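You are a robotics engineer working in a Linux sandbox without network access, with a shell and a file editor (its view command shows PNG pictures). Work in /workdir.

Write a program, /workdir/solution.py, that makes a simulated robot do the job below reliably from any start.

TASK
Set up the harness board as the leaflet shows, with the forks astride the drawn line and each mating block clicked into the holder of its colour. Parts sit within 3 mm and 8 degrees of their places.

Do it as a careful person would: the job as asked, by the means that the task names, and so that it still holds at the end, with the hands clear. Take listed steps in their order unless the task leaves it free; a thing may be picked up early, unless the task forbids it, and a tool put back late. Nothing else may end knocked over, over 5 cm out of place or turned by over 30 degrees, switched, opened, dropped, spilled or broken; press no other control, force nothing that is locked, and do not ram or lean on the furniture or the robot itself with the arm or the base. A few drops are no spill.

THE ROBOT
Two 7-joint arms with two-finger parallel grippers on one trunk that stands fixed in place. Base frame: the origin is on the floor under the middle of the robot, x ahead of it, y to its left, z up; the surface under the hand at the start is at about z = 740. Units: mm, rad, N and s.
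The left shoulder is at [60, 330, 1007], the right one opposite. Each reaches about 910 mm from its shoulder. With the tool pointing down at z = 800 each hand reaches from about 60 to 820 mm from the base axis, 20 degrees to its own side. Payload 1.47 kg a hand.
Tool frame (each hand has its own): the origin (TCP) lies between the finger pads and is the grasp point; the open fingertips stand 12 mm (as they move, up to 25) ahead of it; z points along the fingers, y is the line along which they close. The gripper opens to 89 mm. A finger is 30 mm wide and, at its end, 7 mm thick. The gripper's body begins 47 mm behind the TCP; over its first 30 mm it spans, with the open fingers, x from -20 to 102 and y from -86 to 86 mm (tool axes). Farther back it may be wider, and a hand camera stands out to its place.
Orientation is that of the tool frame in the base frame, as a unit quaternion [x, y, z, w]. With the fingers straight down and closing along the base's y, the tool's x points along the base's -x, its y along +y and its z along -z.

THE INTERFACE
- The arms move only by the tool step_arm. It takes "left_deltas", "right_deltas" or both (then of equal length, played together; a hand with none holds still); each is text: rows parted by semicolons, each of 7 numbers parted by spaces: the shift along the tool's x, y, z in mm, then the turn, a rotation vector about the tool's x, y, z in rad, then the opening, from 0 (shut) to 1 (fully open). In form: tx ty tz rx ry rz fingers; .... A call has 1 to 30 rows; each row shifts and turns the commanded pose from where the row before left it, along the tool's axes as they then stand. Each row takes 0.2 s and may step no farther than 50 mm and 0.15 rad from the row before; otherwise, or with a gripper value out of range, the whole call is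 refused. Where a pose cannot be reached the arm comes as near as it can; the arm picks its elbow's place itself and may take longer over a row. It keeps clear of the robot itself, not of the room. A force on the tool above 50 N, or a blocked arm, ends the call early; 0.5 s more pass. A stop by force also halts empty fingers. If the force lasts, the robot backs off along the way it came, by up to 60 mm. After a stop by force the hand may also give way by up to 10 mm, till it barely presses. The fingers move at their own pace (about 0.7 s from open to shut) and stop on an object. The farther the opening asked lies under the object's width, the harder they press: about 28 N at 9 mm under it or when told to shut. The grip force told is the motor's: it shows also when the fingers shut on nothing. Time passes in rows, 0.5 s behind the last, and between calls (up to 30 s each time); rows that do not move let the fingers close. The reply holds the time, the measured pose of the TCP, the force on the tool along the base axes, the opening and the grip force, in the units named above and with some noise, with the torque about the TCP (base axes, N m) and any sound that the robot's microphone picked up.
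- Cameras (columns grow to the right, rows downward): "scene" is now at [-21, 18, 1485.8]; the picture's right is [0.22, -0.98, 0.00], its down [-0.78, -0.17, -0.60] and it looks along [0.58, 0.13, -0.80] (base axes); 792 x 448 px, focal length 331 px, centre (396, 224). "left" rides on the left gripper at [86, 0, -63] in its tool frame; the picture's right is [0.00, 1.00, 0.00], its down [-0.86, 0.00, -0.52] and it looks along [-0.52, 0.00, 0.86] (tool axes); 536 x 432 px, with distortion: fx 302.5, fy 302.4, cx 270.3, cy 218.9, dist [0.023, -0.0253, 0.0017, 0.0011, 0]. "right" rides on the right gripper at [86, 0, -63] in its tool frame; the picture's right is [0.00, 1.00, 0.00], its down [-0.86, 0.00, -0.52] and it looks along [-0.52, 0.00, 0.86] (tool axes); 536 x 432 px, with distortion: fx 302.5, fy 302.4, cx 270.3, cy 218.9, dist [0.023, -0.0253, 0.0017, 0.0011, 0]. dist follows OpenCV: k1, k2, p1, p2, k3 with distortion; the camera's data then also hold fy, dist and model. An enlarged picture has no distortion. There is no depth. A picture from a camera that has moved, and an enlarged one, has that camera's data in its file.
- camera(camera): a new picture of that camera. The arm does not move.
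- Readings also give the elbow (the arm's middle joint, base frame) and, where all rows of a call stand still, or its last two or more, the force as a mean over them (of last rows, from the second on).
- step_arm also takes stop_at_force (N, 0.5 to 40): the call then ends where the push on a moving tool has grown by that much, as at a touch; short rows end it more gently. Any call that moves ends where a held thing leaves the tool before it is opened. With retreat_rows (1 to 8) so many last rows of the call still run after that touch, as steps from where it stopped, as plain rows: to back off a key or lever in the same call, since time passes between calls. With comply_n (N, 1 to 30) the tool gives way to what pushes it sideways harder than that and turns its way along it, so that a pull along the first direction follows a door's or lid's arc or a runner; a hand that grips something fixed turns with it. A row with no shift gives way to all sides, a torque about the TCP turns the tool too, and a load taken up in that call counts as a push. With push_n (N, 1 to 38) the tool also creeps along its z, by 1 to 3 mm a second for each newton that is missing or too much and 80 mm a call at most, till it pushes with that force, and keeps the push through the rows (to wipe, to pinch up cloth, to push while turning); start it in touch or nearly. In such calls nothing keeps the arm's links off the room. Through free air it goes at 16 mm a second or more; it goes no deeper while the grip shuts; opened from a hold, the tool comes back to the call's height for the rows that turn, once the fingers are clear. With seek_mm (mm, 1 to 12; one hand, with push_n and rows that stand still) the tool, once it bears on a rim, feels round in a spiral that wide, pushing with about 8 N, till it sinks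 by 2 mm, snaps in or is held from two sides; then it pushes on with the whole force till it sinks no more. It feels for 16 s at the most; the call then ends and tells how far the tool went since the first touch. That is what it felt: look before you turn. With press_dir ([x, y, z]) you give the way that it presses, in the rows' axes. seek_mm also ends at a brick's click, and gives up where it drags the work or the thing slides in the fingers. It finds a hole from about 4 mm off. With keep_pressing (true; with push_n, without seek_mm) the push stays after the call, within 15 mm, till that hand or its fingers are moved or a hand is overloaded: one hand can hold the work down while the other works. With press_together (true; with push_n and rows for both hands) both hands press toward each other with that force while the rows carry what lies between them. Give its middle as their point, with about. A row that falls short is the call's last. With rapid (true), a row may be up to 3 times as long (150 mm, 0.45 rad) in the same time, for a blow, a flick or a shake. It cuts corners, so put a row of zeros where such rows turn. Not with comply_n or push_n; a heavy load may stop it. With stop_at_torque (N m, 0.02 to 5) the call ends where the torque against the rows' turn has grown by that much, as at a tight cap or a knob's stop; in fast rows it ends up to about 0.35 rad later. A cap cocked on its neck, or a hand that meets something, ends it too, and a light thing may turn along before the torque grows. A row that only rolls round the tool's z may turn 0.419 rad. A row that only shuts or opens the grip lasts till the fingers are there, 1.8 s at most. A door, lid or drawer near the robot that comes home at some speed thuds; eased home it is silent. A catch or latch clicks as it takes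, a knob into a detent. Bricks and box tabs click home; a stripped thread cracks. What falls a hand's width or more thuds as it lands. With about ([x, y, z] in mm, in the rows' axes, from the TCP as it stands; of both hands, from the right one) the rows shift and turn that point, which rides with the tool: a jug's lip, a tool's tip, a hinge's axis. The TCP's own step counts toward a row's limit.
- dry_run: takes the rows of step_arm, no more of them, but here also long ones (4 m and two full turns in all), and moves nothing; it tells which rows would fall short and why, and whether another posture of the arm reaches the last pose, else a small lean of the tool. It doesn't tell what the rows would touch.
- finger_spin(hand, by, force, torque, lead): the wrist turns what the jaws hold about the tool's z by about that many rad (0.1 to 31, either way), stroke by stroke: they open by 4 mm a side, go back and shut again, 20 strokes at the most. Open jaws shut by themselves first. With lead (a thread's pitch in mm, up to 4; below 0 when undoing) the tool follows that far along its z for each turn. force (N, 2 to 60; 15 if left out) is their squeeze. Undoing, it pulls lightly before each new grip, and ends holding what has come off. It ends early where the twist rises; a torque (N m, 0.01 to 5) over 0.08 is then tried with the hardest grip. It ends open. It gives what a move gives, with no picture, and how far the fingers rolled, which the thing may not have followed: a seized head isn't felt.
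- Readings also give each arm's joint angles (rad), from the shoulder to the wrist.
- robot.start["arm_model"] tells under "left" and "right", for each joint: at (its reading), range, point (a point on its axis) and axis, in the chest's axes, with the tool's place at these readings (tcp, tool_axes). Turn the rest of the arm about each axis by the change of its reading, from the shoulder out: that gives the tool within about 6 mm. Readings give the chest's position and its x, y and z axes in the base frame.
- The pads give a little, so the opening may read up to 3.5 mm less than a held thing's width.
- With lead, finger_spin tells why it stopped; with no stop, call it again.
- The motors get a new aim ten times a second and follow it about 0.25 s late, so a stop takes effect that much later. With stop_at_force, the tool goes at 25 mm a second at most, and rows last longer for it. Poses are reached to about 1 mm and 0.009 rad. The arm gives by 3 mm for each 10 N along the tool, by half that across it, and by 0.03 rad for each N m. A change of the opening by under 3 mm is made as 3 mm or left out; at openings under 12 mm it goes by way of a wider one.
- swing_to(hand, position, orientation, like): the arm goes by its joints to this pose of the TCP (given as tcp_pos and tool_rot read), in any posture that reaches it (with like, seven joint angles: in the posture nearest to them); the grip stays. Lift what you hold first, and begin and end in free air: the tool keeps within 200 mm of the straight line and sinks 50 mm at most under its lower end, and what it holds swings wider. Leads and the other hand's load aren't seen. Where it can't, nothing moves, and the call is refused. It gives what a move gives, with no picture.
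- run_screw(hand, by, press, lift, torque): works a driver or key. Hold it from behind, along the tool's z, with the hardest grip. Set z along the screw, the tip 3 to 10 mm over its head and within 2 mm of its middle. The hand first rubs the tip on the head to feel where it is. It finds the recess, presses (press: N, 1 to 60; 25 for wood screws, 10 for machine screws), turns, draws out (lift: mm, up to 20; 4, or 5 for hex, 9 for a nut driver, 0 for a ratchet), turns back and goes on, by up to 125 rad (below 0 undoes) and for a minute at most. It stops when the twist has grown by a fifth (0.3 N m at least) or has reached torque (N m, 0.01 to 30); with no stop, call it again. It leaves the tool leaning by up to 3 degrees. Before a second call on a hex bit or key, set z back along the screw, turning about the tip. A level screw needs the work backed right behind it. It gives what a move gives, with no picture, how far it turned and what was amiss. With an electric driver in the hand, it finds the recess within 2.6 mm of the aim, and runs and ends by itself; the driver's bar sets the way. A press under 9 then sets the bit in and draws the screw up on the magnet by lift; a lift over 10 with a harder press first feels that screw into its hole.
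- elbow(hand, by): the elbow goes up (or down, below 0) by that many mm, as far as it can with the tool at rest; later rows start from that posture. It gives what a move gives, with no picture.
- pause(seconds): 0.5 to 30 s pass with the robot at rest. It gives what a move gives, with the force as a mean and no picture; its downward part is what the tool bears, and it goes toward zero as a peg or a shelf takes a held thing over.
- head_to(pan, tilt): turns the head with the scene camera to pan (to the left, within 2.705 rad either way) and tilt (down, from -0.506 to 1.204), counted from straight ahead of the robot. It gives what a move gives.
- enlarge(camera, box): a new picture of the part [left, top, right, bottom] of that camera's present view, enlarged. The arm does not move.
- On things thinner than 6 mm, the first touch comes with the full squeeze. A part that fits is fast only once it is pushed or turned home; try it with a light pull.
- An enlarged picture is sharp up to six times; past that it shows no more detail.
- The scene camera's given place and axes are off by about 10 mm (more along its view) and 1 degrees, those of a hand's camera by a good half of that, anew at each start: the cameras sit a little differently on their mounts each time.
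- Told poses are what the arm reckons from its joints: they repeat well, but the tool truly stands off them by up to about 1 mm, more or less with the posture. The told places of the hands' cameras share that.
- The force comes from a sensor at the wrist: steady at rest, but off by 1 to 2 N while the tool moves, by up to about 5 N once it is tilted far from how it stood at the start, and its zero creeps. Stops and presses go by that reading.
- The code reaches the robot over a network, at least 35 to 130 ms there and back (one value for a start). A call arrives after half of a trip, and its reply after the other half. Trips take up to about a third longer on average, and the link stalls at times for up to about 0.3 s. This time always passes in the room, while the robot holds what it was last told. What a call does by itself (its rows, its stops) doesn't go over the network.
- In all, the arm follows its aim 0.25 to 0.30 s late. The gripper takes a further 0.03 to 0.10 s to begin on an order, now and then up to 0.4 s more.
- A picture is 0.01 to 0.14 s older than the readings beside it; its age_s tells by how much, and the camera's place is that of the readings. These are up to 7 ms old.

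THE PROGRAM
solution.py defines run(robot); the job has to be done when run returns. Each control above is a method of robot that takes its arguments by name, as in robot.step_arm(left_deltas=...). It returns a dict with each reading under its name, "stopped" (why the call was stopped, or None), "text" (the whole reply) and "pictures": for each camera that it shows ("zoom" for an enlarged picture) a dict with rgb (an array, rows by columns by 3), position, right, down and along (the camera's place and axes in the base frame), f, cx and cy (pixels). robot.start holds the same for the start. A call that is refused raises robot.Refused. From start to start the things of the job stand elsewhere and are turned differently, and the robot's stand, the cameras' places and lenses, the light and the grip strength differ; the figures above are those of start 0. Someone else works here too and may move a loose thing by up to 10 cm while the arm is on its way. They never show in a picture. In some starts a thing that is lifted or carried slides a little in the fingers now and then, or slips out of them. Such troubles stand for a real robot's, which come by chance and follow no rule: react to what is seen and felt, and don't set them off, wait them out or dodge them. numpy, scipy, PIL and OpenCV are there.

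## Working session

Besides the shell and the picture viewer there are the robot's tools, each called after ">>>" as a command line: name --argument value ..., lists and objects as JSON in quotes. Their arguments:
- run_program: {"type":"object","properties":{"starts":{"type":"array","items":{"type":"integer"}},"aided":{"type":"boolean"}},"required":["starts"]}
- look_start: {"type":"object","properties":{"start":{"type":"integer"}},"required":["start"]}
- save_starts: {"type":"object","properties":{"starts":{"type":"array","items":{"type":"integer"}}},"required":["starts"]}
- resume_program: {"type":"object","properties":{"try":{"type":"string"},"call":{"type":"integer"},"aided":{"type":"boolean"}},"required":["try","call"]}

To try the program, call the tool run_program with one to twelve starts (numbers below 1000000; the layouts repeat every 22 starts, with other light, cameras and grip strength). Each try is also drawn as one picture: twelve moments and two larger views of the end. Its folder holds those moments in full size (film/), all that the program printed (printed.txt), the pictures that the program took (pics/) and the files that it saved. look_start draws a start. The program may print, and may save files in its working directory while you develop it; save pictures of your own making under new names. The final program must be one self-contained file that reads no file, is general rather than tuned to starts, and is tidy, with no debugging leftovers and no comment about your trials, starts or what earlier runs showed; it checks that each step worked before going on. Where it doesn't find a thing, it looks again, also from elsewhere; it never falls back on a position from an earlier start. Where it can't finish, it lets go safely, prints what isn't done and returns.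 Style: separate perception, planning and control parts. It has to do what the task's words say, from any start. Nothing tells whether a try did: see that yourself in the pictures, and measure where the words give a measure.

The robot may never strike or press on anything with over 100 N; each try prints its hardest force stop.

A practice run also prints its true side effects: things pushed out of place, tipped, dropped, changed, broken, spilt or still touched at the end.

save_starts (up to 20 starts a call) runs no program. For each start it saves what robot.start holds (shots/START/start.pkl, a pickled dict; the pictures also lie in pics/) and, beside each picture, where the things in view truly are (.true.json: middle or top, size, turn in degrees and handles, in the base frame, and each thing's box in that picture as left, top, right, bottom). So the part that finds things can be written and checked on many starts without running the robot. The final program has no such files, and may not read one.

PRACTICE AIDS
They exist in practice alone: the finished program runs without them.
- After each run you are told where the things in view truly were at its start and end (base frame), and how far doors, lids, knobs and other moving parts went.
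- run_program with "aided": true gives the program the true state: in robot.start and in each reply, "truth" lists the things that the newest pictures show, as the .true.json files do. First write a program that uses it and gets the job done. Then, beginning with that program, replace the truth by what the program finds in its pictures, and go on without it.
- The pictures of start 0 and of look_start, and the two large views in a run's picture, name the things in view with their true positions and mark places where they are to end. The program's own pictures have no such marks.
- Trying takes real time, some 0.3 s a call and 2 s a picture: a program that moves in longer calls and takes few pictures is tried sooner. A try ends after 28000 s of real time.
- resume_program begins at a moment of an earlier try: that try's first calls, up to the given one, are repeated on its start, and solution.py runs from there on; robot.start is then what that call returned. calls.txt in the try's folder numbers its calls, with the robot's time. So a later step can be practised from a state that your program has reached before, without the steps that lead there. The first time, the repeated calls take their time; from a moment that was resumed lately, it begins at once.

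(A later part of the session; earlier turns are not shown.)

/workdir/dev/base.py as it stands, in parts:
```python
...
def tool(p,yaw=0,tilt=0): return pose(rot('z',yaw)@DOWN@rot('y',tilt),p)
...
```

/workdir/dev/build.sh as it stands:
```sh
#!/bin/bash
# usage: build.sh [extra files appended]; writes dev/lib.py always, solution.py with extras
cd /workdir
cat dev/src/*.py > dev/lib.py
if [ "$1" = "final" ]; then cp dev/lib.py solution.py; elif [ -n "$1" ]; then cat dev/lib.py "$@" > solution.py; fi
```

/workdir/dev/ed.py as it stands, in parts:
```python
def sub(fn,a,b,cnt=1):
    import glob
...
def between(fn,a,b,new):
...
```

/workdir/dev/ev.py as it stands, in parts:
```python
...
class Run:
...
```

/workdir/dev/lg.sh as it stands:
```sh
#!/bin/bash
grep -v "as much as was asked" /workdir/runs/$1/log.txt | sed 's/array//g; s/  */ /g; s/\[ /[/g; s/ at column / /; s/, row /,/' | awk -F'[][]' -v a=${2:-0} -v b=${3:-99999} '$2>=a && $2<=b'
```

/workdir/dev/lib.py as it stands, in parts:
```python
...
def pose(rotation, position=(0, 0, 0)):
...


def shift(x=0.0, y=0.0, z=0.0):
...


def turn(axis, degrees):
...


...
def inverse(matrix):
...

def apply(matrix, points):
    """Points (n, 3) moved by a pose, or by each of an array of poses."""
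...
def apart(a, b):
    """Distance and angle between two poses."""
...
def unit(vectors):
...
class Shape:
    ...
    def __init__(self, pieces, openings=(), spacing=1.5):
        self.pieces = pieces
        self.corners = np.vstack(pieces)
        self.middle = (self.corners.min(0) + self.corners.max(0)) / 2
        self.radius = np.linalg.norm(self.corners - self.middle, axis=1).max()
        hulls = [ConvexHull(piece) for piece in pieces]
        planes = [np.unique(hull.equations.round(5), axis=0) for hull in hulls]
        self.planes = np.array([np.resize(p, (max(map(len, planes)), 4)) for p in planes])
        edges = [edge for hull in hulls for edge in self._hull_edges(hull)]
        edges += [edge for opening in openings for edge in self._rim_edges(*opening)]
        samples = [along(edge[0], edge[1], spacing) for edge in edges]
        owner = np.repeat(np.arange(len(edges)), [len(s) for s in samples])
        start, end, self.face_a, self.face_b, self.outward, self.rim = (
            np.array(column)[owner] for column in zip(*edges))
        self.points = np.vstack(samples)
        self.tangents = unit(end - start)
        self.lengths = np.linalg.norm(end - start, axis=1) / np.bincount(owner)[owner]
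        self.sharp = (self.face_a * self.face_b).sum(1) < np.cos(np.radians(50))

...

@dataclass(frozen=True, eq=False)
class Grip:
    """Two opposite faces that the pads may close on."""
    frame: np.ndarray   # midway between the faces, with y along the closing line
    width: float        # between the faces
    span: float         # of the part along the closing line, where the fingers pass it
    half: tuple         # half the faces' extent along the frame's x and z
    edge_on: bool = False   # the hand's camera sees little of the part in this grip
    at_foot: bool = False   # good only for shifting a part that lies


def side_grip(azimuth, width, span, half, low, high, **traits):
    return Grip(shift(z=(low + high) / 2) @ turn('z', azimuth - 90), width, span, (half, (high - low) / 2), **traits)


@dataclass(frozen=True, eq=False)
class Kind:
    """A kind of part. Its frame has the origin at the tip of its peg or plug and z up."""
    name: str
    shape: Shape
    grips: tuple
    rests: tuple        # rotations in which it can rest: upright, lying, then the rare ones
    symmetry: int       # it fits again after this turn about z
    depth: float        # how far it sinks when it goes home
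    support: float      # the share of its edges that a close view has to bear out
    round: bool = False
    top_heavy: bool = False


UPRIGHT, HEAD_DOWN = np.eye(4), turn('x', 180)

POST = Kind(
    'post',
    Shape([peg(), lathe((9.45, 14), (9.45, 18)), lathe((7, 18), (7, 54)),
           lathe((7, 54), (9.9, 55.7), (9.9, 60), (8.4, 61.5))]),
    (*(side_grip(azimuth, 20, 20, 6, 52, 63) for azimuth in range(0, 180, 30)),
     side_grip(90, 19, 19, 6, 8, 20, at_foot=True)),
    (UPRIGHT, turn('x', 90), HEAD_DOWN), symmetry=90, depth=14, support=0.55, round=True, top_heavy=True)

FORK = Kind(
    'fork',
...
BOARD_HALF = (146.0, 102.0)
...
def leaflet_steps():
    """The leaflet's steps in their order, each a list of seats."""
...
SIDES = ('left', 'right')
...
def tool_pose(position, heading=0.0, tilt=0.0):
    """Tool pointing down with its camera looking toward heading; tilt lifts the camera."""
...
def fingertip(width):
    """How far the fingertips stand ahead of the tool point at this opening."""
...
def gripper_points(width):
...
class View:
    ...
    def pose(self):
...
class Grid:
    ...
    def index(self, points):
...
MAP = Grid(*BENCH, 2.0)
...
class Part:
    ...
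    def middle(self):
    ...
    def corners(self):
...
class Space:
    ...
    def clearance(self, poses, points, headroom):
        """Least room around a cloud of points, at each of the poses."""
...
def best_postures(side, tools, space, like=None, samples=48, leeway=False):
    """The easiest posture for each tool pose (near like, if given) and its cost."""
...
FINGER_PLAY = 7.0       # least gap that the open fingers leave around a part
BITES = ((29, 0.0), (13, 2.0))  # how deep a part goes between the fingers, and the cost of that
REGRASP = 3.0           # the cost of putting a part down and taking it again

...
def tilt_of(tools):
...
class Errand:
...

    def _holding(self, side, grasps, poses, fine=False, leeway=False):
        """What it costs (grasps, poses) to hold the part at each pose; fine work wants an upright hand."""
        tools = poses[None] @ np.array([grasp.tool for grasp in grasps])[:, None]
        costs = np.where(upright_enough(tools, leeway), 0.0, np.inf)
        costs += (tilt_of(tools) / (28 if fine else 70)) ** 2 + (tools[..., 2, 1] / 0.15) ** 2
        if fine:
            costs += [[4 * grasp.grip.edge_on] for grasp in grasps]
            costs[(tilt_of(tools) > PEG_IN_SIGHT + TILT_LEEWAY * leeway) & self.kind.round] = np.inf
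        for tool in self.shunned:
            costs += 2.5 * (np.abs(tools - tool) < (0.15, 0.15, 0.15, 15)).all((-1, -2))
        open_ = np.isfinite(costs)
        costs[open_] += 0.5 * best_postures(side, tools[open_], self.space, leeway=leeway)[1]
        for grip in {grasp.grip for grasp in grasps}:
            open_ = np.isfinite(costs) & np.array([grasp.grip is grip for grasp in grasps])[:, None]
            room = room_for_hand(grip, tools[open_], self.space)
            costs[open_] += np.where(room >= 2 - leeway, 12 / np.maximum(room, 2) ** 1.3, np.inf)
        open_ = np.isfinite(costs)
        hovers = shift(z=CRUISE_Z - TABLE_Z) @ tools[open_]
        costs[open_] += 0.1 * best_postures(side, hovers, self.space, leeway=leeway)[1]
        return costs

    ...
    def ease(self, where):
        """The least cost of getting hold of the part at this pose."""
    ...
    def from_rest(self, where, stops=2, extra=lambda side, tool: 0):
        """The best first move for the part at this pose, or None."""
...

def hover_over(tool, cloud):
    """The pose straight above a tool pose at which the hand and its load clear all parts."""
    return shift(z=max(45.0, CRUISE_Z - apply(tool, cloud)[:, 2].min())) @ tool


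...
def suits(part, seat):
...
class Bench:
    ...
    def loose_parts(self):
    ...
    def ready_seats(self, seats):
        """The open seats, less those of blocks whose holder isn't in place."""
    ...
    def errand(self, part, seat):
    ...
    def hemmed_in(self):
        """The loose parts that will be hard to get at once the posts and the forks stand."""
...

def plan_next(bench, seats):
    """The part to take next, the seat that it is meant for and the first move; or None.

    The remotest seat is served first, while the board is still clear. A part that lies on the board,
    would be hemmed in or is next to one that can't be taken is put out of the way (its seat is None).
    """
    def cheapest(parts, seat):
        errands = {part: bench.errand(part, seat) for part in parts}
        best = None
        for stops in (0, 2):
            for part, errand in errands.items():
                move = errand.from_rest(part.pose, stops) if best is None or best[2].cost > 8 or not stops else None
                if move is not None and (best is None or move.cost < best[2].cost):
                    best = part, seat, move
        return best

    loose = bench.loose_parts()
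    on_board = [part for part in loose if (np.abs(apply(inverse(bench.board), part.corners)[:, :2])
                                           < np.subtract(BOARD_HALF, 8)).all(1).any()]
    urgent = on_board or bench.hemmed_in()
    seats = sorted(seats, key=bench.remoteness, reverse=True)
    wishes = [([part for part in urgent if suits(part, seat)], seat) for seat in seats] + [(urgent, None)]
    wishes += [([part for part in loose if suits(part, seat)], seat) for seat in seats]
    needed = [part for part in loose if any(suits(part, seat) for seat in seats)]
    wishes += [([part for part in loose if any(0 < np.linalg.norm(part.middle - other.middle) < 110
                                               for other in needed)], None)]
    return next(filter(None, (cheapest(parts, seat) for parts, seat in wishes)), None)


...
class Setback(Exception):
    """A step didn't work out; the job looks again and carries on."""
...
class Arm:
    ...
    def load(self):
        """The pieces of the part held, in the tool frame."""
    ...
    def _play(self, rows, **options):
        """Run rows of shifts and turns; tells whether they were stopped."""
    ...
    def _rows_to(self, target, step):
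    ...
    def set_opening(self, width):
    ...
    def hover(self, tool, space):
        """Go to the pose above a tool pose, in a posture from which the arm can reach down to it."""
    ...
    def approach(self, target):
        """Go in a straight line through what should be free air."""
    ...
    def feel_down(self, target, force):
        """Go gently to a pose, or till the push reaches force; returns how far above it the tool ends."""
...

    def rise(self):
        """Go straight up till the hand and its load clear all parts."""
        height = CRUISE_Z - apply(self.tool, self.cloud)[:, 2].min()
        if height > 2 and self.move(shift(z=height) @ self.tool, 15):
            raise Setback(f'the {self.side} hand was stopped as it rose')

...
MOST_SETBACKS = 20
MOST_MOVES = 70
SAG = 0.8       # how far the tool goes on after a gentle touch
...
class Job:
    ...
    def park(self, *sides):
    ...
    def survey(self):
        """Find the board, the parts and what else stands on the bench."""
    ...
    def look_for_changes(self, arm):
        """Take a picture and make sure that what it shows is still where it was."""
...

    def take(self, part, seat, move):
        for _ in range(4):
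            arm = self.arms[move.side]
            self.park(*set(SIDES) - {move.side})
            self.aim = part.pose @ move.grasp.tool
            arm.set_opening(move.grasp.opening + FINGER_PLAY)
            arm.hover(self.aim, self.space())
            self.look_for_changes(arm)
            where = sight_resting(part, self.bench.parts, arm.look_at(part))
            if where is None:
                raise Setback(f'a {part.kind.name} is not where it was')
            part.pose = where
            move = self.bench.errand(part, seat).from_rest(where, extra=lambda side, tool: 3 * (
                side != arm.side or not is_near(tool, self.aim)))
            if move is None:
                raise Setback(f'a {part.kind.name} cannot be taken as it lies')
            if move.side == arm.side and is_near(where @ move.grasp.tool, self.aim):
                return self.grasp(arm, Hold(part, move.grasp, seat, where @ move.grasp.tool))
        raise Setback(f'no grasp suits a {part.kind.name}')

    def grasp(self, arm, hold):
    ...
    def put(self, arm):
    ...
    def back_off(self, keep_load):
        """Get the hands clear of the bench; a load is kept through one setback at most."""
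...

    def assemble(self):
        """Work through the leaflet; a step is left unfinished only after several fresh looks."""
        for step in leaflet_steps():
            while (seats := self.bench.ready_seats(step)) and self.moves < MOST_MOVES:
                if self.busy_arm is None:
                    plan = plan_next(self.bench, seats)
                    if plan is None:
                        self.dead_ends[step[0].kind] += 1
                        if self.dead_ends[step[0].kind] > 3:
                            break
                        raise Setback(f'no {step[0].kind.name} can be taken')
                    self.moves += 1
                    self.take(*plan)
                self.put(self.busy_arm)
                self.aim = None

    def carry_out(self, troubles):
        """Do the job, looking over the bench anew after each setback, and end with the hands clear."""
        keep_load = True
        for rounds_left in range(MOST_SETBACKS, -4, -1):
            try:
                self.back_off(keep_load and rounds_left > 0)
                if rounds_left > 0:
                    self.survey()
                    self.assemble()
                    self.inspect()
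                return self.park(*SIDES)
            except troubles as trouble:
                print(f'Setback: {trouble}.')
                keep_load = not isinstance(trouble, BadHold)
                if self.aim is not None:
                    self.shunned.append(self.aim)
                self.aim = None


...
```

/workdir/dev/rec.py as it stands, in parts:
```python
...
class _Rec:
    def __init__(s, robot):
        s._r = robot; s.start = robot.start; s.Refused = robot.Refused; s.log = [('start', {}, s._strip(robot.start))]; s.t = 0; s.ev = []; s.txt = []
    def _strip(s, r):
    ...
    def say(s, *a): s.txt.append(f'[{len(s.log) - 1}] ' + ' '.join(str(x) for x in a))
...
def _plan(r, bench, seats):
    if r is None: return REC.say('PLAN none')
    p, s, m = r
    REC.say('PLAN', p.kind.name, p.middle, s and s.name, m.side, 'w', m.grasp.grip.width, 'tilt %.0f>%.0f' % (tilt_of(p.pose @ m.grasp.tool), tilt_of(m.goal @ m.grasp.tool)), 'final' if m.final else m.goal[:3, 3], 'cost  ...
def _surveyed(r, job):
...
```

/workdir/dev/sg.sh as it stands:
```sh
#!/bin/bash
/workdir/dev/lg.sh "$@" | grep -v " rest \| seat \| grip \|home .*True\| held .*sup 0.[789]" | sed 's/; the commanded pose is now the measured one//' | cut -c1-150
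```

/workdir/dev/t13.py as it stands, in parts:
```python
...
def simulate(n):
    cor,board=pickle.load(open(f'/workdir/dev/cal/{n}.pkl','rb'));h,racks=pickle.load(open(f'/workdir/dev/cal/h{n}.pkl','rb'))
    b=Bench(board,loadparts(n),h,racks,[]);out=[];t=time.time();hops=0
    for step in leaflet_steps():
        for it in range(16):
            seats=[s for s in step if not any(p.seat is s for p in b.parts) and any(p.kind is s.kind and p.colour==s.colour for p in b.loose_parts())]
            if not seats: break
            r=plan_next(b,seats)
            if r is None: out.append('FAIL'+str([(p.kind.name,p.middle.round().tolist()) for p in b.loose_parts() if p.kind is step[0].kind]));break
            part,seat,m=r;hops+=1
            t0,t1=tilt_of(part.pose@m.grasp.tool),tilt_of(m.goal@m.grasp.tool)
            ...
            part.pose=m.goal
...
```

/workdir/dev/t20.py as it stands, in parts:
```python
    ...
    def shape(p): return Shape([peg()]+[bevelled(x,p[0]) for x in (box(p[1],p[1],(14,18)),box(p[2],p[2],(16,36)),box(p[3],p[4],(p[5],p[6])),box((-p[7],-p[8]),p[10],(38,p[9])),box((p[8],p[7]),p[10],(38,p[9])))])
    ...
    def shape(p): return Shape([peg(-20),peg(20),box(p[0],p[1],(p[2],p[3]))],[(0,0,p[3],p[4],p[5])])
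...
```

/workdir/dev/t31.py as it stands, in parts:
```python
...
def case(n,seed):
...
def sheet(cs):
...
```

View /workdir/dev/a.png

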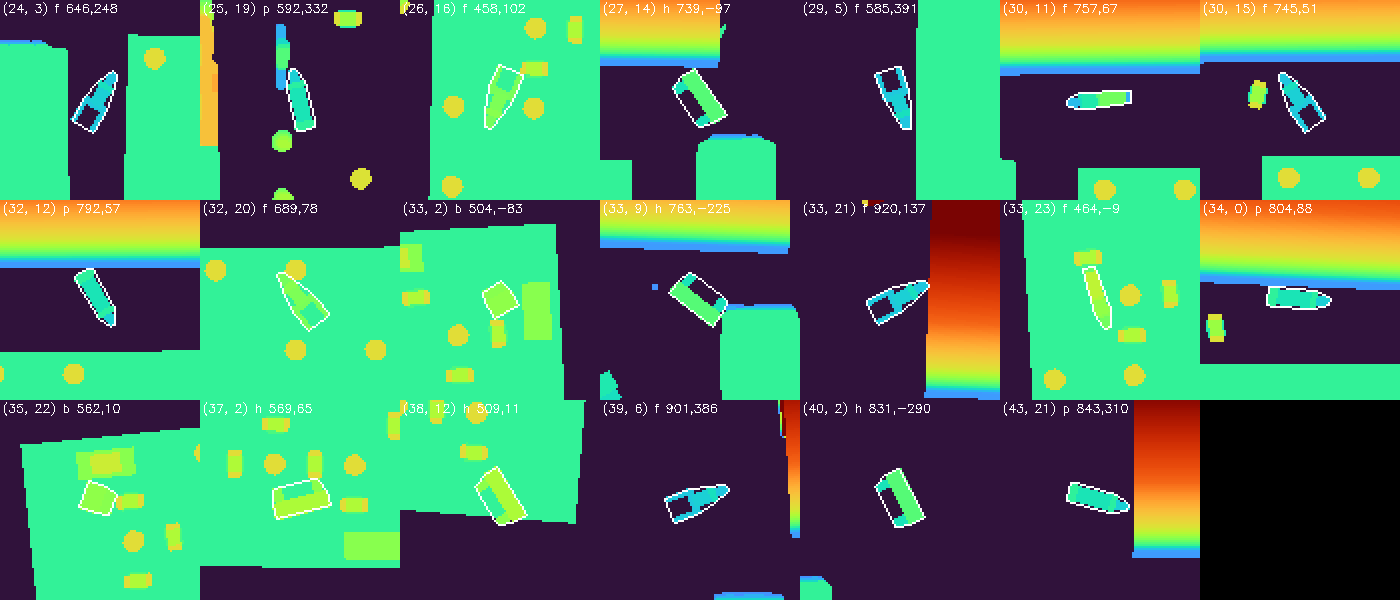

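```bash
cd /workdir/dev; export OMP_NUM_THREADS=1 OPENBLAS_NUM_THREADS=1; cat ed.py; python - <<'E'
from ed import *
sub('00',"""        planes = [np.unique(""","""        self.heart = max(hulls, key=lambda hull: hull.volume).points.mean(0)
        planes = [np.unique(""")
sub('44',"""def hover_over(tool, cloud):""",'''@dataclass
class Drag:
    """One arm sets its shut fingertips on a part and draws it along a level way."""
    cost: float
    side: str
    tool: np.ndarray
    way: np.ndarray


def open_ways(part, space):
    """Level shifts by which a part can slide clear of what it touches without leaving its floor."""
    floor = part.corners[:, 2].min()
    outline = apply(part.pose, part.kind.shape.points) * (1, 1, 0) + (0, 0, floor + 5)
    for length, heading in product((20, 35, 55, 80), range(0, 360, 20)):
        way = length * turn('z', heading)[:3, 0]
        touching = (space.room(outline + np.linspace(0, way, 9)[:, None]) == 0).mean(1)
        borne = abs(space.heights[MAP.index(part.middle + way)] - floor) < 5
        if borne and touching.max() < touching[0] + 0.03 and touching[-1] == 0:
            yield way


def plan_drag(part, errand):
    """The easiest drag that takes a part which can't be gripped to where it can, or None."""
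    if np.isfinite(errand.ease(part.pose)):
        return None
    space, top = errand.space, np.r_[apply(part.pose, part.kind.shape.heart[None])[0, :2], part.corners[:, 2].max()]
    tools = np.array([tool_pose(top, heading, tilt) @ shift(14 * np.sign(tilt), 0, -fingertip(0))
                      for heading, tilt in product(range(0, 360, 30), (0, 20, -20, -36))])
    drags = []
    for way in open_ways(part, space):
        costs = (tilt_of(tools) / 25) ** 2 + np.linalg.norm(way) / 30 + errand.ease(shift(*way) @ part.pose)
        for share in np.linspace(0, 1, 5):
            room = space.clearance(shift(*share * way) @ tools, gripper_points(0), 5)
            costs += np.where(room >= 2, 3 / np.maximum(room, 2), np.inf)
        for side in SIDES:
            total = costs + errand.reluctance(tools) + sum(
                best_postures(side, shift(*end) @ tools, space)[1] / 4 for end in ((0, 0, 0), way))
            drags.append(Drag(total.min(), side, tools[total.argmin()], way))
    return min((drag for drag in drags if np.isfinite(drag.cost)), key=lambda drag: drag.cost, default=None)


def hover_over(tool, cloud):''')
sub('44',"""        for tool in self.shunned:
            costs += 2.5 * (np.abs(tools - tool) < (0.15, 0.15, 0.15, 15)).all((-1, -2))
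""","""        costs += self.reluctance(tools)
""")
sub('44',"""    def _holding(self, side,""",'''    def reluctance(self, tools):
        """The extra cost of tool poses that are like shunned ones."""
        return sum(2.5 * (np.abs(tools - tool) < (0.15, 0.15, 0.15, 15)).all((-1, -2)) for tool in self.shunned)

    def _holding(self, side,''')
E
./build.sh; cat > t33.py <<'E'
from t31 import *
def ev(a):
    b,p,seat=case(*a);t=time.time();d=plan_drag(p,b.errand(p,None));return a,d,time.time()-t
if __name__=='__main__':
    print(tool_pose((0,0,0),0,20)@np.array([-14,0,0,1]))
    from multiprocessing import Pool
    with Pool(2) as P: res=P.map(ev,pickle.load(open('dead.pkl','rb')),2)
    print(sum(d is not None for a,d,t in res),len(res),max(t for a,d,t in res))
    print([(round(d.cost),round(tilt_of(d.tool)),round(np.linalg.norm(d.way))) for a,d,t in res if d])
    sheet([a for a,d,t in res if d is None][:35])
E
time python t33.py
```

```text
def sub(fn,a,b,cnt=1):
    import glob
    fn=glob.glob(f'/workdir/dev/src/{fn}*.py')[0] if not '/' in fn else fn
    s=open(fn).read(); assert a in s,(fn,a); open(fn,'w').write(s.replace(a,b,cnt))
def between(fn,a,b,new):
    import glob
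    fn=glob.glob(f'/workdir/dev/src/{fn}*.py')[0] if not '/' in fn else fn
    s=open(fn).read(); i=s.index(a); j=len(s) if b is None else s.index(b,i); open(fn,'w').write(s[:i]+new+s[j:])
[13.16  0.   -4.79  1.  ]
31 43 5.328643321990967
[(5, 0, 80), (2, 0, 20), (2, 0, 20), (2, 0, 35), (3, 0, 35), (3, 0, 20), (3, -20, 35), (2, 0, 20), (2, 0, 20), (2, 20, 20), (2, 0, 20), (4, 20, 35), (7, -20, 35), (4, 0, 55), (3, 0, 35), (2, 0, 35), (2, 0, 20), (2, 0, 35), (3, 0, 35), (4, 20, 35), (3, 0, 35), (3, 0, 35), (2, 0, 20), (2, 0, 20), (2, 0, 20), (2, 20, 20), (2, -20, 20), (4, -20, 35), (4, 0, 20), (5, -36, 35), (6, -36, 80)]
real	0m41.736s
user	1m16.703s
sys	0m0.621s
```

View /workdir/dev/a.png

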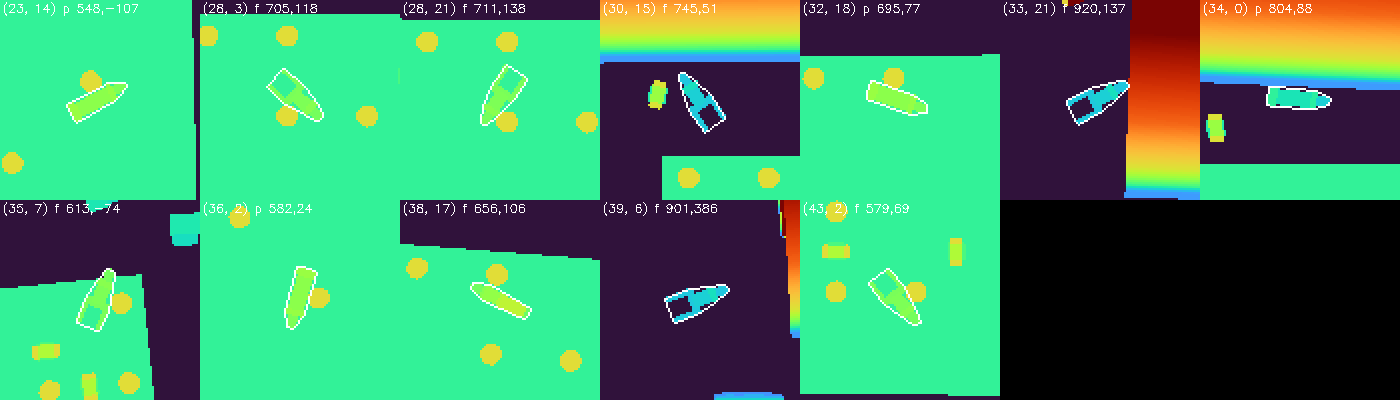

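```bash
cd /workdir/dev; export OMP_NUM_THREADS=1 OPENBLAS_NUM_THREADS=1; python - <<'E'
from ed import *
between('44',"def plan_drag","def hover_over",'''def plan_drag(part, errand):
    """The easiest drag that takes a part which can't be gripped to where it can, or None."""
    if np.isfinite(errand.ease(part.pose)):
        return None
    space, top = errand.space, np.r_[apply(part.pose, part.kind.shape.heart[None])[0, :2], part.corners[:, 2].max()]
    touches = ((0, 0, 0), (0, 12, 0.7), (0, -12, 0.7), (20, 14, 1), (-20, -14, 1), (-36, -14, 2))  # tilt, edge, cost
    tools = np.array([tool_pose(top, heading, tilt) @ shift(edge, 0, -fingertip(0))
                      for heading in range(0, 360, 20) for tilt, edge, _ in touches])
    drags = []
    for way in open_ways(part, space):
        costs = np.resize([cost for *_, cost in touches], len(tools)) + errand.reluctance(tools)
        costs += np.linalg.norm(way) / 30 + errand.ease(shift(*way) @ part.pose)
        for share in np.linspace(0, 1, 5):
            room = space.clearance(shift(*share * way) @ tools, gripper_points(0), 5)
            costs += np.where(room >= 2, 3 / np.maximum(room, 2), np.inf)
        for side in SIDES:
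            total = costs + sum(best_postures(side, shift(*end) @ tools, space)[1] / 4 for end in (0 * way, way))
            drags.append(Drag(total.min(), side, tools[total.argmin()], way))
    return min((drag for drag in drags if np.isfinite(drag.cost)), key=lambda drag: drag.cost, default=None)


''')
E
./build.sh; time python t33.py; python - <<'E'
from t31 import *
print(fingertip(0), fingertip(20),fingertip(89))
E
```

```text
[13.16  0.   -4.79  1.  ]
40 43 6.7194037437438965
[(3, 0, 20), (5, 0, 80), (2, 0, 20), (2, 0, 20), (2, 0, 35), (3, 0, 35), (3, 0, 35), (4, -20, 35), (4, 0, 35), (3, 0, 35), (2, 0, 20), (2, 0, 20), (3, -20, 20), (6, 20, 80), (2, 0, 20), (4, 20, 35), (7, -20, 35), (3, 0, 20), (4, 0, 55), (3, 0, 20), (2, 0, 35), (2, 0, 20), (2, 0, 35), (3, 0, 20), (3, 0, 35), (4, 0, 35), (4, 0, 35), (2, 0, 20), (3, 0, 35), (2, 0, 20), (2, 0, 20), (3, 0, 20), (2, 0, 20), (3, 20, 20), (3, 20, 20), (4, -20, 35), (4, 0, 20), (4, 0, 35), (5, -36, 35), (6, -36, 80)]
24.558639865002146 25.290908339470082 12.308927622589938
real	0m47.620s
user	1m32.074s
sys	0m0.596s
```

```bash
cd /workdir/dev; export OMP_NUM_THREADS=1 OPENBLAS_NUM_THREADS=1; python - <<'E'
from ed import *
between('48',"def plan_next",None,'''def cheapest_fetch(bench, parts, seat):
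    """Of these parts the one that is easiest to bring to a seat (or out of the way), with its first move; or None."""
    errands = {part: bench.errand(part, seat) for part in parts}
    best = None
    for stops in (0, 2):
        for part, errand in errands.items():
            move = errand.from_rest(part.pose, stops) if best is None or best.move.cost > 8 or not stops else None
            if move is not None and (best is None or move.cost < best.move.cost):
                best = Fetch(part, seat, move)
    return best


def plans_for(bench, seats):
    """What could be done next toward filling these seats, the most pressing first; None where it won't work.

    The remotest seat is served first, while the board is still clear. A part that lies on the board,
    would be hemmed in or is next to one that can't be gripped is put out of the way.
    """
    loose = bench.loose_parts()
    on_board = [part for part in loose if (np.abs(apply(inverse(bench.board), part.corners)[:, :2])
                                           < np.subtract(BOARD_HALF, 8)).all(1).any()]
    urgent = on_board or bench.hemmed_in()
    needed = [part for part in loose if any(suits(part, seat) for seat in seats)]
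    neighbours = [part for part in loose
                  if any(0 < np.linalg.norm(part.middle - other.middle) < 110 for other in needed)]
    for wanted, in_the_way, stuck in ((urgent, urgent, on_board), (needed, neighbours, needed)):
        for seat in sorted(seats, key=bench.remoteness, reverse=True):
            yield cheapest_fetch(bench, [part for part in wanted if suits(part, seat)], seat)
        yield cheapest_fetch(bench, in_the_way, None)
        for part in stuck:
            yield plan_drag(part, bench.errand(part, None))


def plan_next(bench, seats):
    """The Fetch or the Drag to do next, or None."""
    return next(filter(None, plans_for(bench, seats)), None)
''')
sub('48',"""@dataclass
class Bench:""",'''@dataclass
class Fetch:
    """A part to take, the seat that it is meant for (None if it is only in the way) and its first move."""
    part: Part
    seat: Seat
    move: Move


@dataclass
class Bench:''')
sub('70',"""    def take(self, part, seat, move):
        for _ in range(4):
            arm = self.arms[move.side]
            self.park(*set(SIDES) - {move.side})
            self.aim = part.pose @ move.grasp.tool
            arm.set_opening(move.grasp.opening + FINGER_PLAY)
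            arm.hover(self.aim, self.space())
            self.look_for_changes(arm)
""",'''    def reach_for(self, side, tool, opening):
        """Bring one empty hand over a tool pose, with the other out of the way; returns its arm."""
        arm = self.arms[side]
        self.park(*set(SIDES) - {side})
        self.aim = tool
        arm.set_opening(opening)
        arm.hover(tool, self.space())
        self.look_for_changes(arm)
        return arm

    def free(self, drag):
        """Draw a part out of a tight place and see where it ends up."""
        arm = self.reach_for(drag.side, drag.tool, 0)
        arm.approach(shift(z=6) @ drag.tool)
        arm.feel_down(shift(z=-8) @ drag.tool, 3)
        arm.move(shift(*drag.way) @ arm.tool, 3, stop_at_force=10)
        arm.rise()
        self.shunned.append(drag.tool)
        self.survey()

    def take(self, fetch):
        part, seat, move = fetch.part, fetch.seat, fetch.move
        for _ in range(4):
            arm = self.reach_for(move.side, part.pose @ move.grasp.tool, move.grasp.opening + FINGER_PLAY)
''')
between('70',"    def assemble","    def carry_out",'''    def work_toward(self, seats):
        """Make one move toward filling these seats; tells whether there was one."""
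        plan = None if self.busy_arm else plan_next(self.bench, seats)
        if isinstance(plan, Drag):
            self.free(plan)
        elif plan is not None:
            self.take(plan)
        elif self.busy_arm is None:
            return False
        if self.busy_arm:
            self.put(self.busy_arm)
        self.aim = None
        return True

    def assemble(self):
        """Work through the leaflet; a step is left unfinished only after several fresh looks."""
        for step in leaflet_steps():
            kind = step[0].kind
            while (seats := self.bench.ready_seats(step)) and self.moves < MOST_MOVES:
                self.moves += 1
                if not self.work_toward(seats):
                    self.dead_ends[kind] += 1
                    if self.dead_ends[kind] > 3:
                        break
                    raise Setback(f'no {kind.name} can be taken')

''')
sub('70',"MOST_MOVES = 70","MOST_MOVES = 90")
sub('/workdir/dev/rec.py',"""    p, s, m = r
""","""    if isinstance(r, Drag): return REC.say('PLAN drag', r.side, r.tool[:3, 3], 'tilt %.0f' % tilt_of(r.tool), r.way, 'cost %.1f' % r.cost)
    p, s, m = r.part, r.seat, r.move
""")
sub('/workdir/dev/t13.py',"part,seat,m=r;hops+=1","hops+=1\n            if isinstance(r,Drag): out.append('DRAG');break\n            part,seat,m=r.part,r.seat,r.move")
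E
./build.sh dev/rec.py; sed -n 130,140p ../runs/024_start65/calls.txt | cut -c1-150
```

```text
130 244.1 s camera
131 244.2 s enlarge
132 245.5 s step_arm
133 246.3 s step_arm
134 249.3 s step_arm
135 250.4 s step_arm
136 251.4 s step_arm
137 253.1 s step_arm
138 254.2 s step_arm
139 257.7 s swing_to
140 261.0 s swing_to
```

>>> resume_program --try "024_start65" --call 138 --aided true

```text
start 65: the program ran to its end; ended at 254 s after 0 calls; force stops 0; side effects: none; picture: runs/025_start65/film.png
truly, at the start (base frame, mm): harness board middle [587.0, 90.0, 750.0], turned -90.0 degrees; wire fork middle [345.0, 132.0, 771.0], turned 48.0 degrees; wire fork middle [416.0, 291.0, 771.0], turned 96.0 degrees; wire fork middle [454.0, 65.0, 771.0], turned -99.0 degrees; wire fork middle [419.0, 214.0, 771.0], turned 139.0 degrees; wire fork middle [426.0, 136.0, 771.0], turned 21.0 degrees; corner post middle [430.0, 408.0, 770.0], turned -44.0 degrees; corner post middle [775.0, 327.0, 770.0], turned -177.0 degrees; corner post middle [752.0, 183.0, 770.0], turned -3.0 degrees; corner post middle [579.0, 428.0, 770.0], turned -170.0 degrees; green holder middle [371.0, -36.0, 755.0], turned -179.0 degrees; red holder middle [670.0, -279.0, 755.0], turned 87.0 degrees; blue holder middle [756.0, -280.0, 755.0], turned -141.0 degrees; green mating block middle [587.0, -238.0, 749.0], turned 120.0 degrees; red mating block middle [729.0, 77.0, 749.0], turned 124.0 degrees; blue mating block middle [390.0, -121.0, 749.0], turned 30.0 degrees
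truly, at the end (base frame, mm): harness board middle [587.0, 90.0, 750.0], turned -90.0 degrees; wire fork middle [345.0, 132.0, 771.0], turned 48.0 degrees; wire fork middle [416.0, 291.0, 771.0], turned 96.0 degrees; wire fork middle [454.0, 65.0, 771.0], turned -99.0 degrees; wire fork middle [419.0, 214.0, 771.0], turned 139.0 degrees; wire fork middle [426.0, 136.0, 771.0], turned 21.0 degrees; corner post middle [667.0, 210.0, 776.0], turned 90.0 degrees; corner post middle [587.0, 50.0, 776.0], turned 90.0 degrees; corner post middle [755.0, 114.0, 750.0], turned 108.0 degrees; corner post middle [667.0, 130.0, 776.0], turned 87.0 degrees; green holder middle [371.0, -36.0, 755.0], turned -179.0 degrees; red holder middle [670.0, -279.0, 755.0], turned 87.0 degrees; blue holder middle [756.0, -280.0, 755.0], turned -141.0 degrees; green mating block middle [587.0, -238.0, 749.0], turned 120.0 degrees; red mating block middle [729.0, 77.0, 749.0], turned 124.0 degrees; blue mating block middle [390.0, -121.0, 749.0], turned 30.0 degrees
Traceback (most recent call last):
  File "solution.py", line 2446, in run
    try: _run(rec)
         ~~~~^^^^^
  File "solution.py", line 2375, in run
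    job = Job(robot)
  File "solution.py", line 2082, in __init__
    self.arms = {side: Arm(robot, side) for side in SIDES}
                       ~~~^^^^^^^^^^^^^
  File "solution.py", line 1913, in __init__
    self.wide = View(self.camera, robot.start['pictures'][side], self.tool, self.width)
                                  ~~~~~~~~~~~~~~~~~~~~~~~^^^^^^
KeyError: 'left'

calls 1 real 0 in robot 0
```

```bash
cd /workdir/dev; python - <<'E'
from ed import *
sub('/workdir/dev/rec.py',"""        s._r = robot; s.start = robot.start;""","""        if 'left' not in (robot.start.get('pictures') or {}) or 'right' not in robot.start['pictures']:
            robot.start['pictures'] = {k: robot.camera(camera=k)['pictures'][k] for k in ('left', 'right', 'scene')}
        s._r = robot; s.start = robot.start;""")
E
./build.sh dev/rec.py
```

```text
(no output)
```

>>> resume_program --try "024_start65" --call 138 --aided true

```text
start 65: the program ran to its end; ended at 1623 s after 771 calls; force stops 0; side effects: none; picture: runs/026_start65/film.png
truly, at the start (base frame, mm): harness board middle [587.0, 90.0, 750.0], turned -90.0 degrees; wire fork middle [345.0, 132.0, 771.0], turned 48.0 degrees; wire fork middle [416.0, 291.0, 771.0], turned 96.0 degrees; wire fork middle [454.0, 65.0, 771.0], turned -99.0 degrees; wire fork middle [419.0, 214.0, 771.0], turned 139.0 degrees; wire fork middle [426.0, 136.0, 771.0], turned 21.0 degrees; corner post middle [430.0, 408.0, 770.0], turned -44.0 degrees; corner post middle [775.0, 327.0, 770.0], turned -177.0 degrees; corner post middle [752.0, 183.0, 770.0], turned -3.0 degrees; corner post middle [579.0, 428.0, 770.0], turned -170.0 degrees; green holder middle [371.0, -36.0, 755.0], turned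 -179.0 degrees; red holder middle [670.0, -279.0, 755.0], turned 87.0 degrees; blue holder middle [756.0, -280.0, 755.0], turned -141.0 degrees; green mating block middle [587.0, -238.0, 749.0], turned 120.0 degrees; red mating block middle [729.0, 77.0, 749.0], turned 124.0 degrees; blue mating block middle [390.0, -121.0, 749.0], turned 30.0 degrees
truly, at the end (base frame, mm): harness board middle [587.0, 90.0, 750.0], turned -90.0 degrees; wire fork middle [587.0, 90.0, 777.0], turned -180.0 degrees; wire fork middle [587.0, 170.0, 777.0], turned -179.0 degrees; wire fork middle [627.0, 10.0, 777.0], turned 180.0 degrees; wire fork middle [547.0, 50.0, 777.0], turned 90.0 degrees; wire fork middle [627.0, 131.0, 777.0], turned -90.0 degrees; corner post middle [667.0, 210.0, 776.0], turned 90.0 degrees; corner post middle [587.0, 50.0, 776.0], turned 90.0 degrees; corner post middle [587.0, 130.0, 776.0], turned 1.0 degrees; corner post middle [667.0, 130.0, 776.0], turned 87.0 degrees; green holder middle [507.0, 30.0, 761.0], turned -90.0 degrees; red holder middle [567.0, 210.0, 761.0], turned 0.0 degrees; blue holder middle [647.0, -30.0, 761.0], turned 0.0 degrees; green mating block middle [507.0, 30.0, 780.0], turned 90.0 degrees; red mating block middle [567.0, 210.0, 780.0], turned 0.0 degrees; blue mating block middle [647.0, -30.0, 780.0], turned 1.0 degrees
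Setback: the left arm was stopped on its way.
Setback: the right arm was stopped on its way.
survey: only 14
Setback: no block can be taken.
The board is set up.
calls 769 real 1342 in robot 1145
```

```bash
cd /workdir/dev; export OMP_NUM_THREADS=1 OPENBLAS_NUM_THREADS=1; ./sg.sh 026_start65 | grep -v "PUSH\|final cost [01]"; cat tr.py | head -20
```

```text
[59] SURVEY [586.4 90.2 760. -0. -0. -90. ] 15 parts, 12 loose
[59] PLAN drag left [752.7 115.6 787.7] tilt -20 [-6.1 34.5 0. ] cost 3.4
[66] feel 3 left 5.4
[126] SURVEY [586.6 90.1 760. -0. -0. -90. ] 15 parts, 12 loose
[126] PLAN drag left [753. 116.2 787.7] tilt -20 [-10. 17.3 0. ] cost 3.5
[133] feel 3 left 5.5
[195] SURVEY [586.4 90.1 760. -0. -0. -90. ] 15 parts, 12 loose
[195] PLAN block [728.6 76.5 748.9] None left w 30 tilt 13>13 [407.1 -247.5 748.9] cost 2.9
[209] reply stopped (left hand): the held thing left the tool; the commanded pose is now the measured ['heard: thud']
[209] SETBACK the left arm was stopped on its way
[271] SURVEY [586.6 89.9 760. -0. -0. -90.1] 15 parts, 12 loose
[271] PLAN post [752.4 119.1 749.9] post 2,2 left w 20 tilt 0>-0 [284.6 -168.4 749.9] cost 8.6
[291] feel 3 left 4.9
[293] PLAN post [300. -195. 749.8] post 2,2 right w 20 tilt 64>-26 final cost 3.7
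[387] feel 12 left 8.7
[408] feel 12 left 7.9
[509] PLAN block [389. -121. 749.] blue block 6,0.5 right w 28 tilt 64>-26 final cost 5.5
[523] reply stopped (right hand): the held thing left the tool; the commanded pose is now the measured ['heard: thud']
[523] SETBACK the right arm was stopped on its way
[584] SURVEY [586.4 90.1 760. -0. -0. -90. ] 14 parts, 2 loose
[584] PLAN block [435.3 -173.9 748.9] blue block 6,0.5 right w 28 tilt 64>-26 final cost 7.6
[605] feel 30 left 19.0
[607] PLAN block [586.8 -237.3 748.9] green block 4.5,4 right w 28 tilt -26>64 [540. -285. 740.] cost 6.1
[621] held block (([539.9, -284.9, 847.1]), ([-0.2, 0.1, 0.2, 0.2, 0.4, 0.1])) sup 1.00 
[624] feel 3 left 5.6
[646] feel 30 left 18.3
[648] PLAN none
[648] SETBACK no block can be taken
[707] SURVEY [586.8 90.1 760. -0. -0. -90. ] 15 parts, 1 loose
[707] PLAN block [415.1 -269.4 749. ] red block 0,2.5 right w 28 tilt -39>51 [375. -120. 740.] cost 6.0
[723] held block (([374.9, -120.2, 845.8]), ([0.1, 0. , -0.9, 0.7, 0. , -0. ])) sup 1.00 
[726] feel 3 left 5.5
[750] feel 30 left 20.1
from ev import *
# usage: tr.py RUN name from to : changes in truth of things whose name matches
R=Run(sys.argv[1]);a,b=int(sys.argv[3]),int(sys.argv[4]);last=None
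for i in range(a,min(b+1,len(R.L))):
    n,kw,r=R.L[i]
    if not isinstance(r,dict): continue
    t=[(tuple(x['centre']),x['yaw'],x['tilt']) for x in r.get('truth',[]) if sys.argv[2] in x['name']]
    if len(sys.argv)>5:
        p=np.array([float(v) for v in sys.argv[5].split(',')]);t=[x for x in t if np.linalg.norm(np.array(x[0][:2])-p)<110]
    if t and t!=last:
        rd=R.readings(i);s=min(SIDES,key=lambda s:np.linalg.norm(np.array(rd[f'{s}_tcp_pos'])-t[0][0]))
        print(i,n[:6],[x for x in t if last is None or x not in last],s[0],rd[f'{s}_tcp_pos'],rd[f'{s}_width'],rd[f'{s}_wrist_force']);last=t
```

```bash
cd /workdir/dev; export OMP_NUM_THREADS=1 OPENBLAS_NUM_THREADS=1; python tr.py 026_start65 post 55 196 753,115 | cut -c1-200; python - <<'E'
from ev import *
R=Run('026_start65')
for i in list(range(64,70))+list(range(131,137)):
    n,kw,r=R.L[i];print(i,n,{k:v for k,v in kw.items() if 'deltas' not in k and k not in('position','orientation','like')},r.get('left_tcp_pos'),r.get('left_wrist_force'),r.get('left_width'),r.get('stopped'))
E
python ev.py 3 0.8 026_start65 63 130
```

```text
55 camera [((755.0, 114.0, 750.0), 108.0, 89), ((667.0, 130.0, 776.0), 87.0, 0)] r [656.1, -242.0, 1044.5] 88.9 [-0.3, 0.0, -0.3]
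67 step_a [((754.0, 117.0, 750.0), 109.0, 89)] l [746.7, 149.3, 785.5] 0.0 [-0.6, -0.2, -1.0]
134 step_a [((753.0, 120.0, 750.0), 111.0, 89)] l [743.2, 133.2, 785.5] 0.0 [-0.1, 0.0, -0.5]
64 camera {'camera': 'left'} None None None None
65 step_arm {'stop_at_force': 6} [752.3, 115.2, 794.4] [-0.8, -0.4, -0.7] 0.0 None
66 step_arm {'stop_at_force': 3} [752.3, 114.6, 785.1] [-0.6, -0.5, 0.0] 0.0 stopped in row 14 (left hand): the force on the tool changed by as much as was asked; the commanded pose now lies on the row's line, as far along as the tool got
67 step_arm {'stop_at_force': 10} [746.7, 149.3, 785.5] [-0.6, -0.2, -1.0] 0.0 None
68 step_arm {} [746.0, 150.0, 860.4] [-0.7, -0.5, -0.6] 0.0 None
69 swing_to {'hand': 'left'} [643.0, 408.1, 1006.9] [-0.6, -0.1, 0.0] 0.0 None
131 camera {'camera': 'left'} None None None None
132 step_arm {'stop_at_force': 6} [752.8, 116.7, 793.4] [-0.4, -0.2, -0.2] 0.0 None
133 step_arm {'stop_at_force': 3} [753.3, 116.3, 785.2] [0.0, 0.1, 0.7] 0.0 stopped in row 13 (left hand): the force on the tool changed by as much as was asked; the commanded pose now lies on the row's line, as far along as the tool got
134 step_arm {'stop_at_force': 10} [743.2, 133.2, 785.5] [-0.1, 0.0, -0.5] 0.0 None
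135 step_arm {} [743.1, 133.7, 861.1] [-0.2, -0.6, -0.7] 0.0 None
136 swing_to {'hand': 'left'} [643.7, 398.5, 1001.1] [-0.3, -0.3, -0.3] 0.0 NoneTraceback (most recent call last):
  File "/workdir/dev/ev.py", line 40, in <module>
    else: ims.append(show(R,int(a.rstrip('p')),a.endswith('p')))
                     ~~~~^^^^^^^^^^^^^^^^^^^^^^^^^^^^^^^^^^^^^^
  File "/workdir/dev/ev.py", line 25, in show
    if not ev: im=bgr(R.wide(i))
                      ~~~~~~^^^
  File "/workdir/dev/ev.py", line 18, in wide
    name=s.L[i][1]['camera'];vw=[e[1] for e in s.E if e[0]!='bench' and e[1][1]==name]
         ~~~~~~~~~^^^^^^^^^^
KeyError: 'camera'
```

```bash
cd /workdir/dev; export OMP_NUM_THREADS=1 OPENBLAS_NUM_THREADS=1; python - <<'E'
from ed import *
between('44',"def plan_drag","def hover_over",'''def plan_drag(part, errand):
    """The easiest drag that takes a part which can't be gripped to where it can, or None.

    A part that rolls lags behind the fingertips, and has to stay under them.
    """
    if np.isfinite(errand.ease(part.pose)):
        return None
    space, axis = errand.space, part.pose[:3, 2]
    top = np.r_[apply(part.pose, part.kind.shape.heart[None])[0, :2], part.corners[:, 2].max()]
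    touches = ((0, 0, 0), (0, 11, 0.7), (0, -11, 0.7), (20, 14, 1), (-20, -14, 1), (-36, -14, 2))  # tilt, edge, cost
    tools = np.array([tool_pose(top, heading, tilt) @ shift(edge, 0, -fingertip(0))
                      for heading in range(0, 360, 20) for tilt, edge, _ in touches])
    drags = []
    for way in open_ways(part, space):
        lag = 0.75 * part.kind.round * (way - (way @ axis) * axis) * (1, 1, 0)
        under = np.abs(apply(inverse(tools), (top - lag)[None])[:, 0] - (0, 0, fingertip(0))) < (14.5, 5, 1)
        costs = np.where(under.all(1), np.resize([cost for *_, cost in touches], len(tools)), np.inf)
        costs += errand.reluctance(tools) + np.linalg.norm(way) / 30 + errand.ease(shift(*way) @ part.pose)
        path = np.array([shift(*point) for point in np.linspace(0, way + lag, 5)])
        room = np.min([space.clearance(point @ tools, gripper_points(0), 5) for point in path], axis=0)
        costs += np.where(room >= 2, 12 / np.maximum(room, 2), np.inf)
        for side in SIDES:
            total = costs + sum(best_postures(side, end @ tools, space)[1] / 4 for end in path[[0, -1]])
            drags.append(Drag(total.min(), side, tools[total.argmin()], way + lag))
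    return min((drag for drag in drags if np.isfinite(drag.cost)), key=lambda drag: drag.cost, default=None)


''')
sub('70',"""        arm.move(shift(*drag.way) @ arm.tool, 3, stop_at_force=10)
""","""        arm.wipe(drag.way, 4)
""")
sub('60',"""    def rise(self):""",'''    def wipe(self, way, force):
        """Go along a level way while pressing straight down."""
        rows = [np.zeros(6)] * 4 + self._rows_to(shift(*way) @ self.tool, 4)
        self._play(rows, push_n=force, press_dir=(-self.tool[2, :3]).tolist())

    def rise(self):''')
E
./build.sh; python t33.py | head -2
cat > m_drag.py <<'E'

def _run(robot):
    job = Job(robot); job.back_off(False); job.survey()
    survey = job.survey; job.survey = lambda: None
    def tr(p):
        t = [x for x in robot.camera(camera='scene')['truth'] + robot.camera(camera=d.side)['truth'] if p.kind.name in x['name']]
        x = min(t, key=lambda x: np.linalg.norm(x['centre'] - p.middle)); return x['centre'], x['yaw'], x['tilt']
    for xy in ((755, 114), (390, -121), (587, -238), (729, 77), (371, -36)):
        p = min(job.bench.parts, key=lambda p: np.linalg.norm(p.middle[:2] - xy))
        e = job.bench.errand(p, None); ease = e.ease
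        if p.kind is not POST: e.ease = lambda where: np.inf if apart(where, p.pose)[0] < 30 else ease(where)
        d = plan_drag(p, e)
        if d is None: print('none'); continue
        job.free(d); print(p.kind.name, p.middle, 'tilt %.0f' % tilt_of(d.tool), d.way, '->', tr(p))
        p.pose = shift(*d.way) @ p.pose
E
./build.sh dev/rec.py dev/m_drag.py
```

```text
[13.16  0.   -4.79  1.  ]
35 43 5.165223121643066
```

>>> resume_program --try "024_start65" --call 138 --aided true

```text
start 65: the program ran to its end; ended at 499 s after 122 calls; force stops 0; side effects: none; picture: runs/027_start65/film.png
truly, at the start (base frame, mm): harness board middle [587.0, 90.0, 750.0], turned -90.0 degrees; wire fork middle [345.0, 132.0, 771.0], turned 48.0 degrees; wire fork middle [416.0, 291.0, 771.0], turned 96.0 degrees; wire fork middle [454.0, 65.0, 771.0], turned -99.0 degrees; wire fork middle [419.0, 214.0, 771.0], turned 139.0 degrees; wire fork middle [426.0, 136.0, 771.0], turned 21.0 degrees; corner post middle [430.0, 408.0, 770.0], turned -44.0 degrees; corner post middle [775.0, 327.0, 770.0], turned -177.0 degrees; corner post middle [752.0, 183.0, 770.0], turned -3.0 degrees; corner post middle [579.0, 428.0, 770.0], turned -170.0 degrees; green holder middle [371.0, -36.0, 755.0], turned -179.0 degrees; red holder middle [670.0, -279.0, 755.0], turned 87.0 degrees; blue holder middle [756.0, -280.0, 755.0], turned -141.0 degrees; green mating block middle [587.0, -238.0, 749.0], turned 120.0 degrees; red mating block middle [729.0, 77.0, 749.0], turned 124.0 degrees; blue mating block middle [390.0, -121.0, 749.0], turned 30.0 degrees
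truly, at the end (base frame, mm): harness board middle [587.0, 90.0, 750.0], turned -90.0 degrees; wire fork middle [345.0, 132.0, 771.0], turned 48.0 degrees; wire fork middle [416.0, 291.0, 771.0], turned 96.0 degrees; wire fork middle [454.0, 65.0, 771.0], turned -99.0 degrees; wire fork middle [419.0, 214.0, 771.0], turned 139.0 degrees; wire fork middle [426.0, 136.0, 771.0], turned 21.0 degrees; corner post middle [667.0, 210.0, 776.0], turned 90.0 degrees; corner post middle [587.0, 50.0, 776.0], turned 90.0 degrees; corner post middle [738.0, 116.0, 750.0], turned 111.0 degrees; corner post middle [667.0, 130.0, 776.0], turned 87.0 degrees; green holder middle [366.0, -69.0, 755.0], turned -179.0 degrees; blue holder middle [756.0, -280.0, 755.0], turned -141.0 degrees; red mating block middle [745.0, 51.0, 749.0], turned 123.0 degrees; blue mating block middle [375.0, -148.0, 749.0], turned 31.0 degrees; holder rack middle [587.0, -136.0, 750.0], turned -90.0 degrees; fuse puller middle [501.0, 588.0, 767.0], turned -90.0 degrees
post [754.6 114.1 750. ] tilt -20 [-21.3   4.3   0. ] -> ([738.0, 116.0, 750.0], 111.0, 89)
block [ 388.9 -120.7  748.9] tilt -0 [-17.5 -30.3   0. ] -> ([375.0, -148.0, 749.0], 31.0, 90)
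block [ 587.  -237.3  748.9] tilt -0 [-26.8 -22.5   0. ] -> ([564.0, -258.0, 749.0], 121.0, 90)
block [728.8  77.2 748.9] tilt 20 [ 17.5 -30.3   0. ] -> ([745.0, 51.0, 749.0], 123.0, 90)
holder [370.3 -36.5 755. ] tilt -0 [ -6.1 -34.5   0. ] -> ([366.0, -69.0, 755.0], -179.0, 0)
calls 120 real 243 in robot 199
```

```bash
cd /workdir/dev; export OMP_NUM_THREADS=1 OPENBLAS_NUM_THREADS=1; python - <<'E'
from ed import *
sub('44',"drags.append(Drag(total.min(), side, tools[total.argmin()], way + lag))","drags.append(Drag(total.min(), side, tools[total.argmin()], way + lag + ARM_GIVE * unit(way)))")
sub('44',"REGRASP = 3.0 ","ARM_GIVE = 3.0          # how far a dragged part stays behind the way commanded\nREGRASP = 3.0 ")
E
./build.sh; python t33.py | head -2
```

```text
[13.16  0.   -4.79  1.  ]
35 43 4.9747700691223145
```

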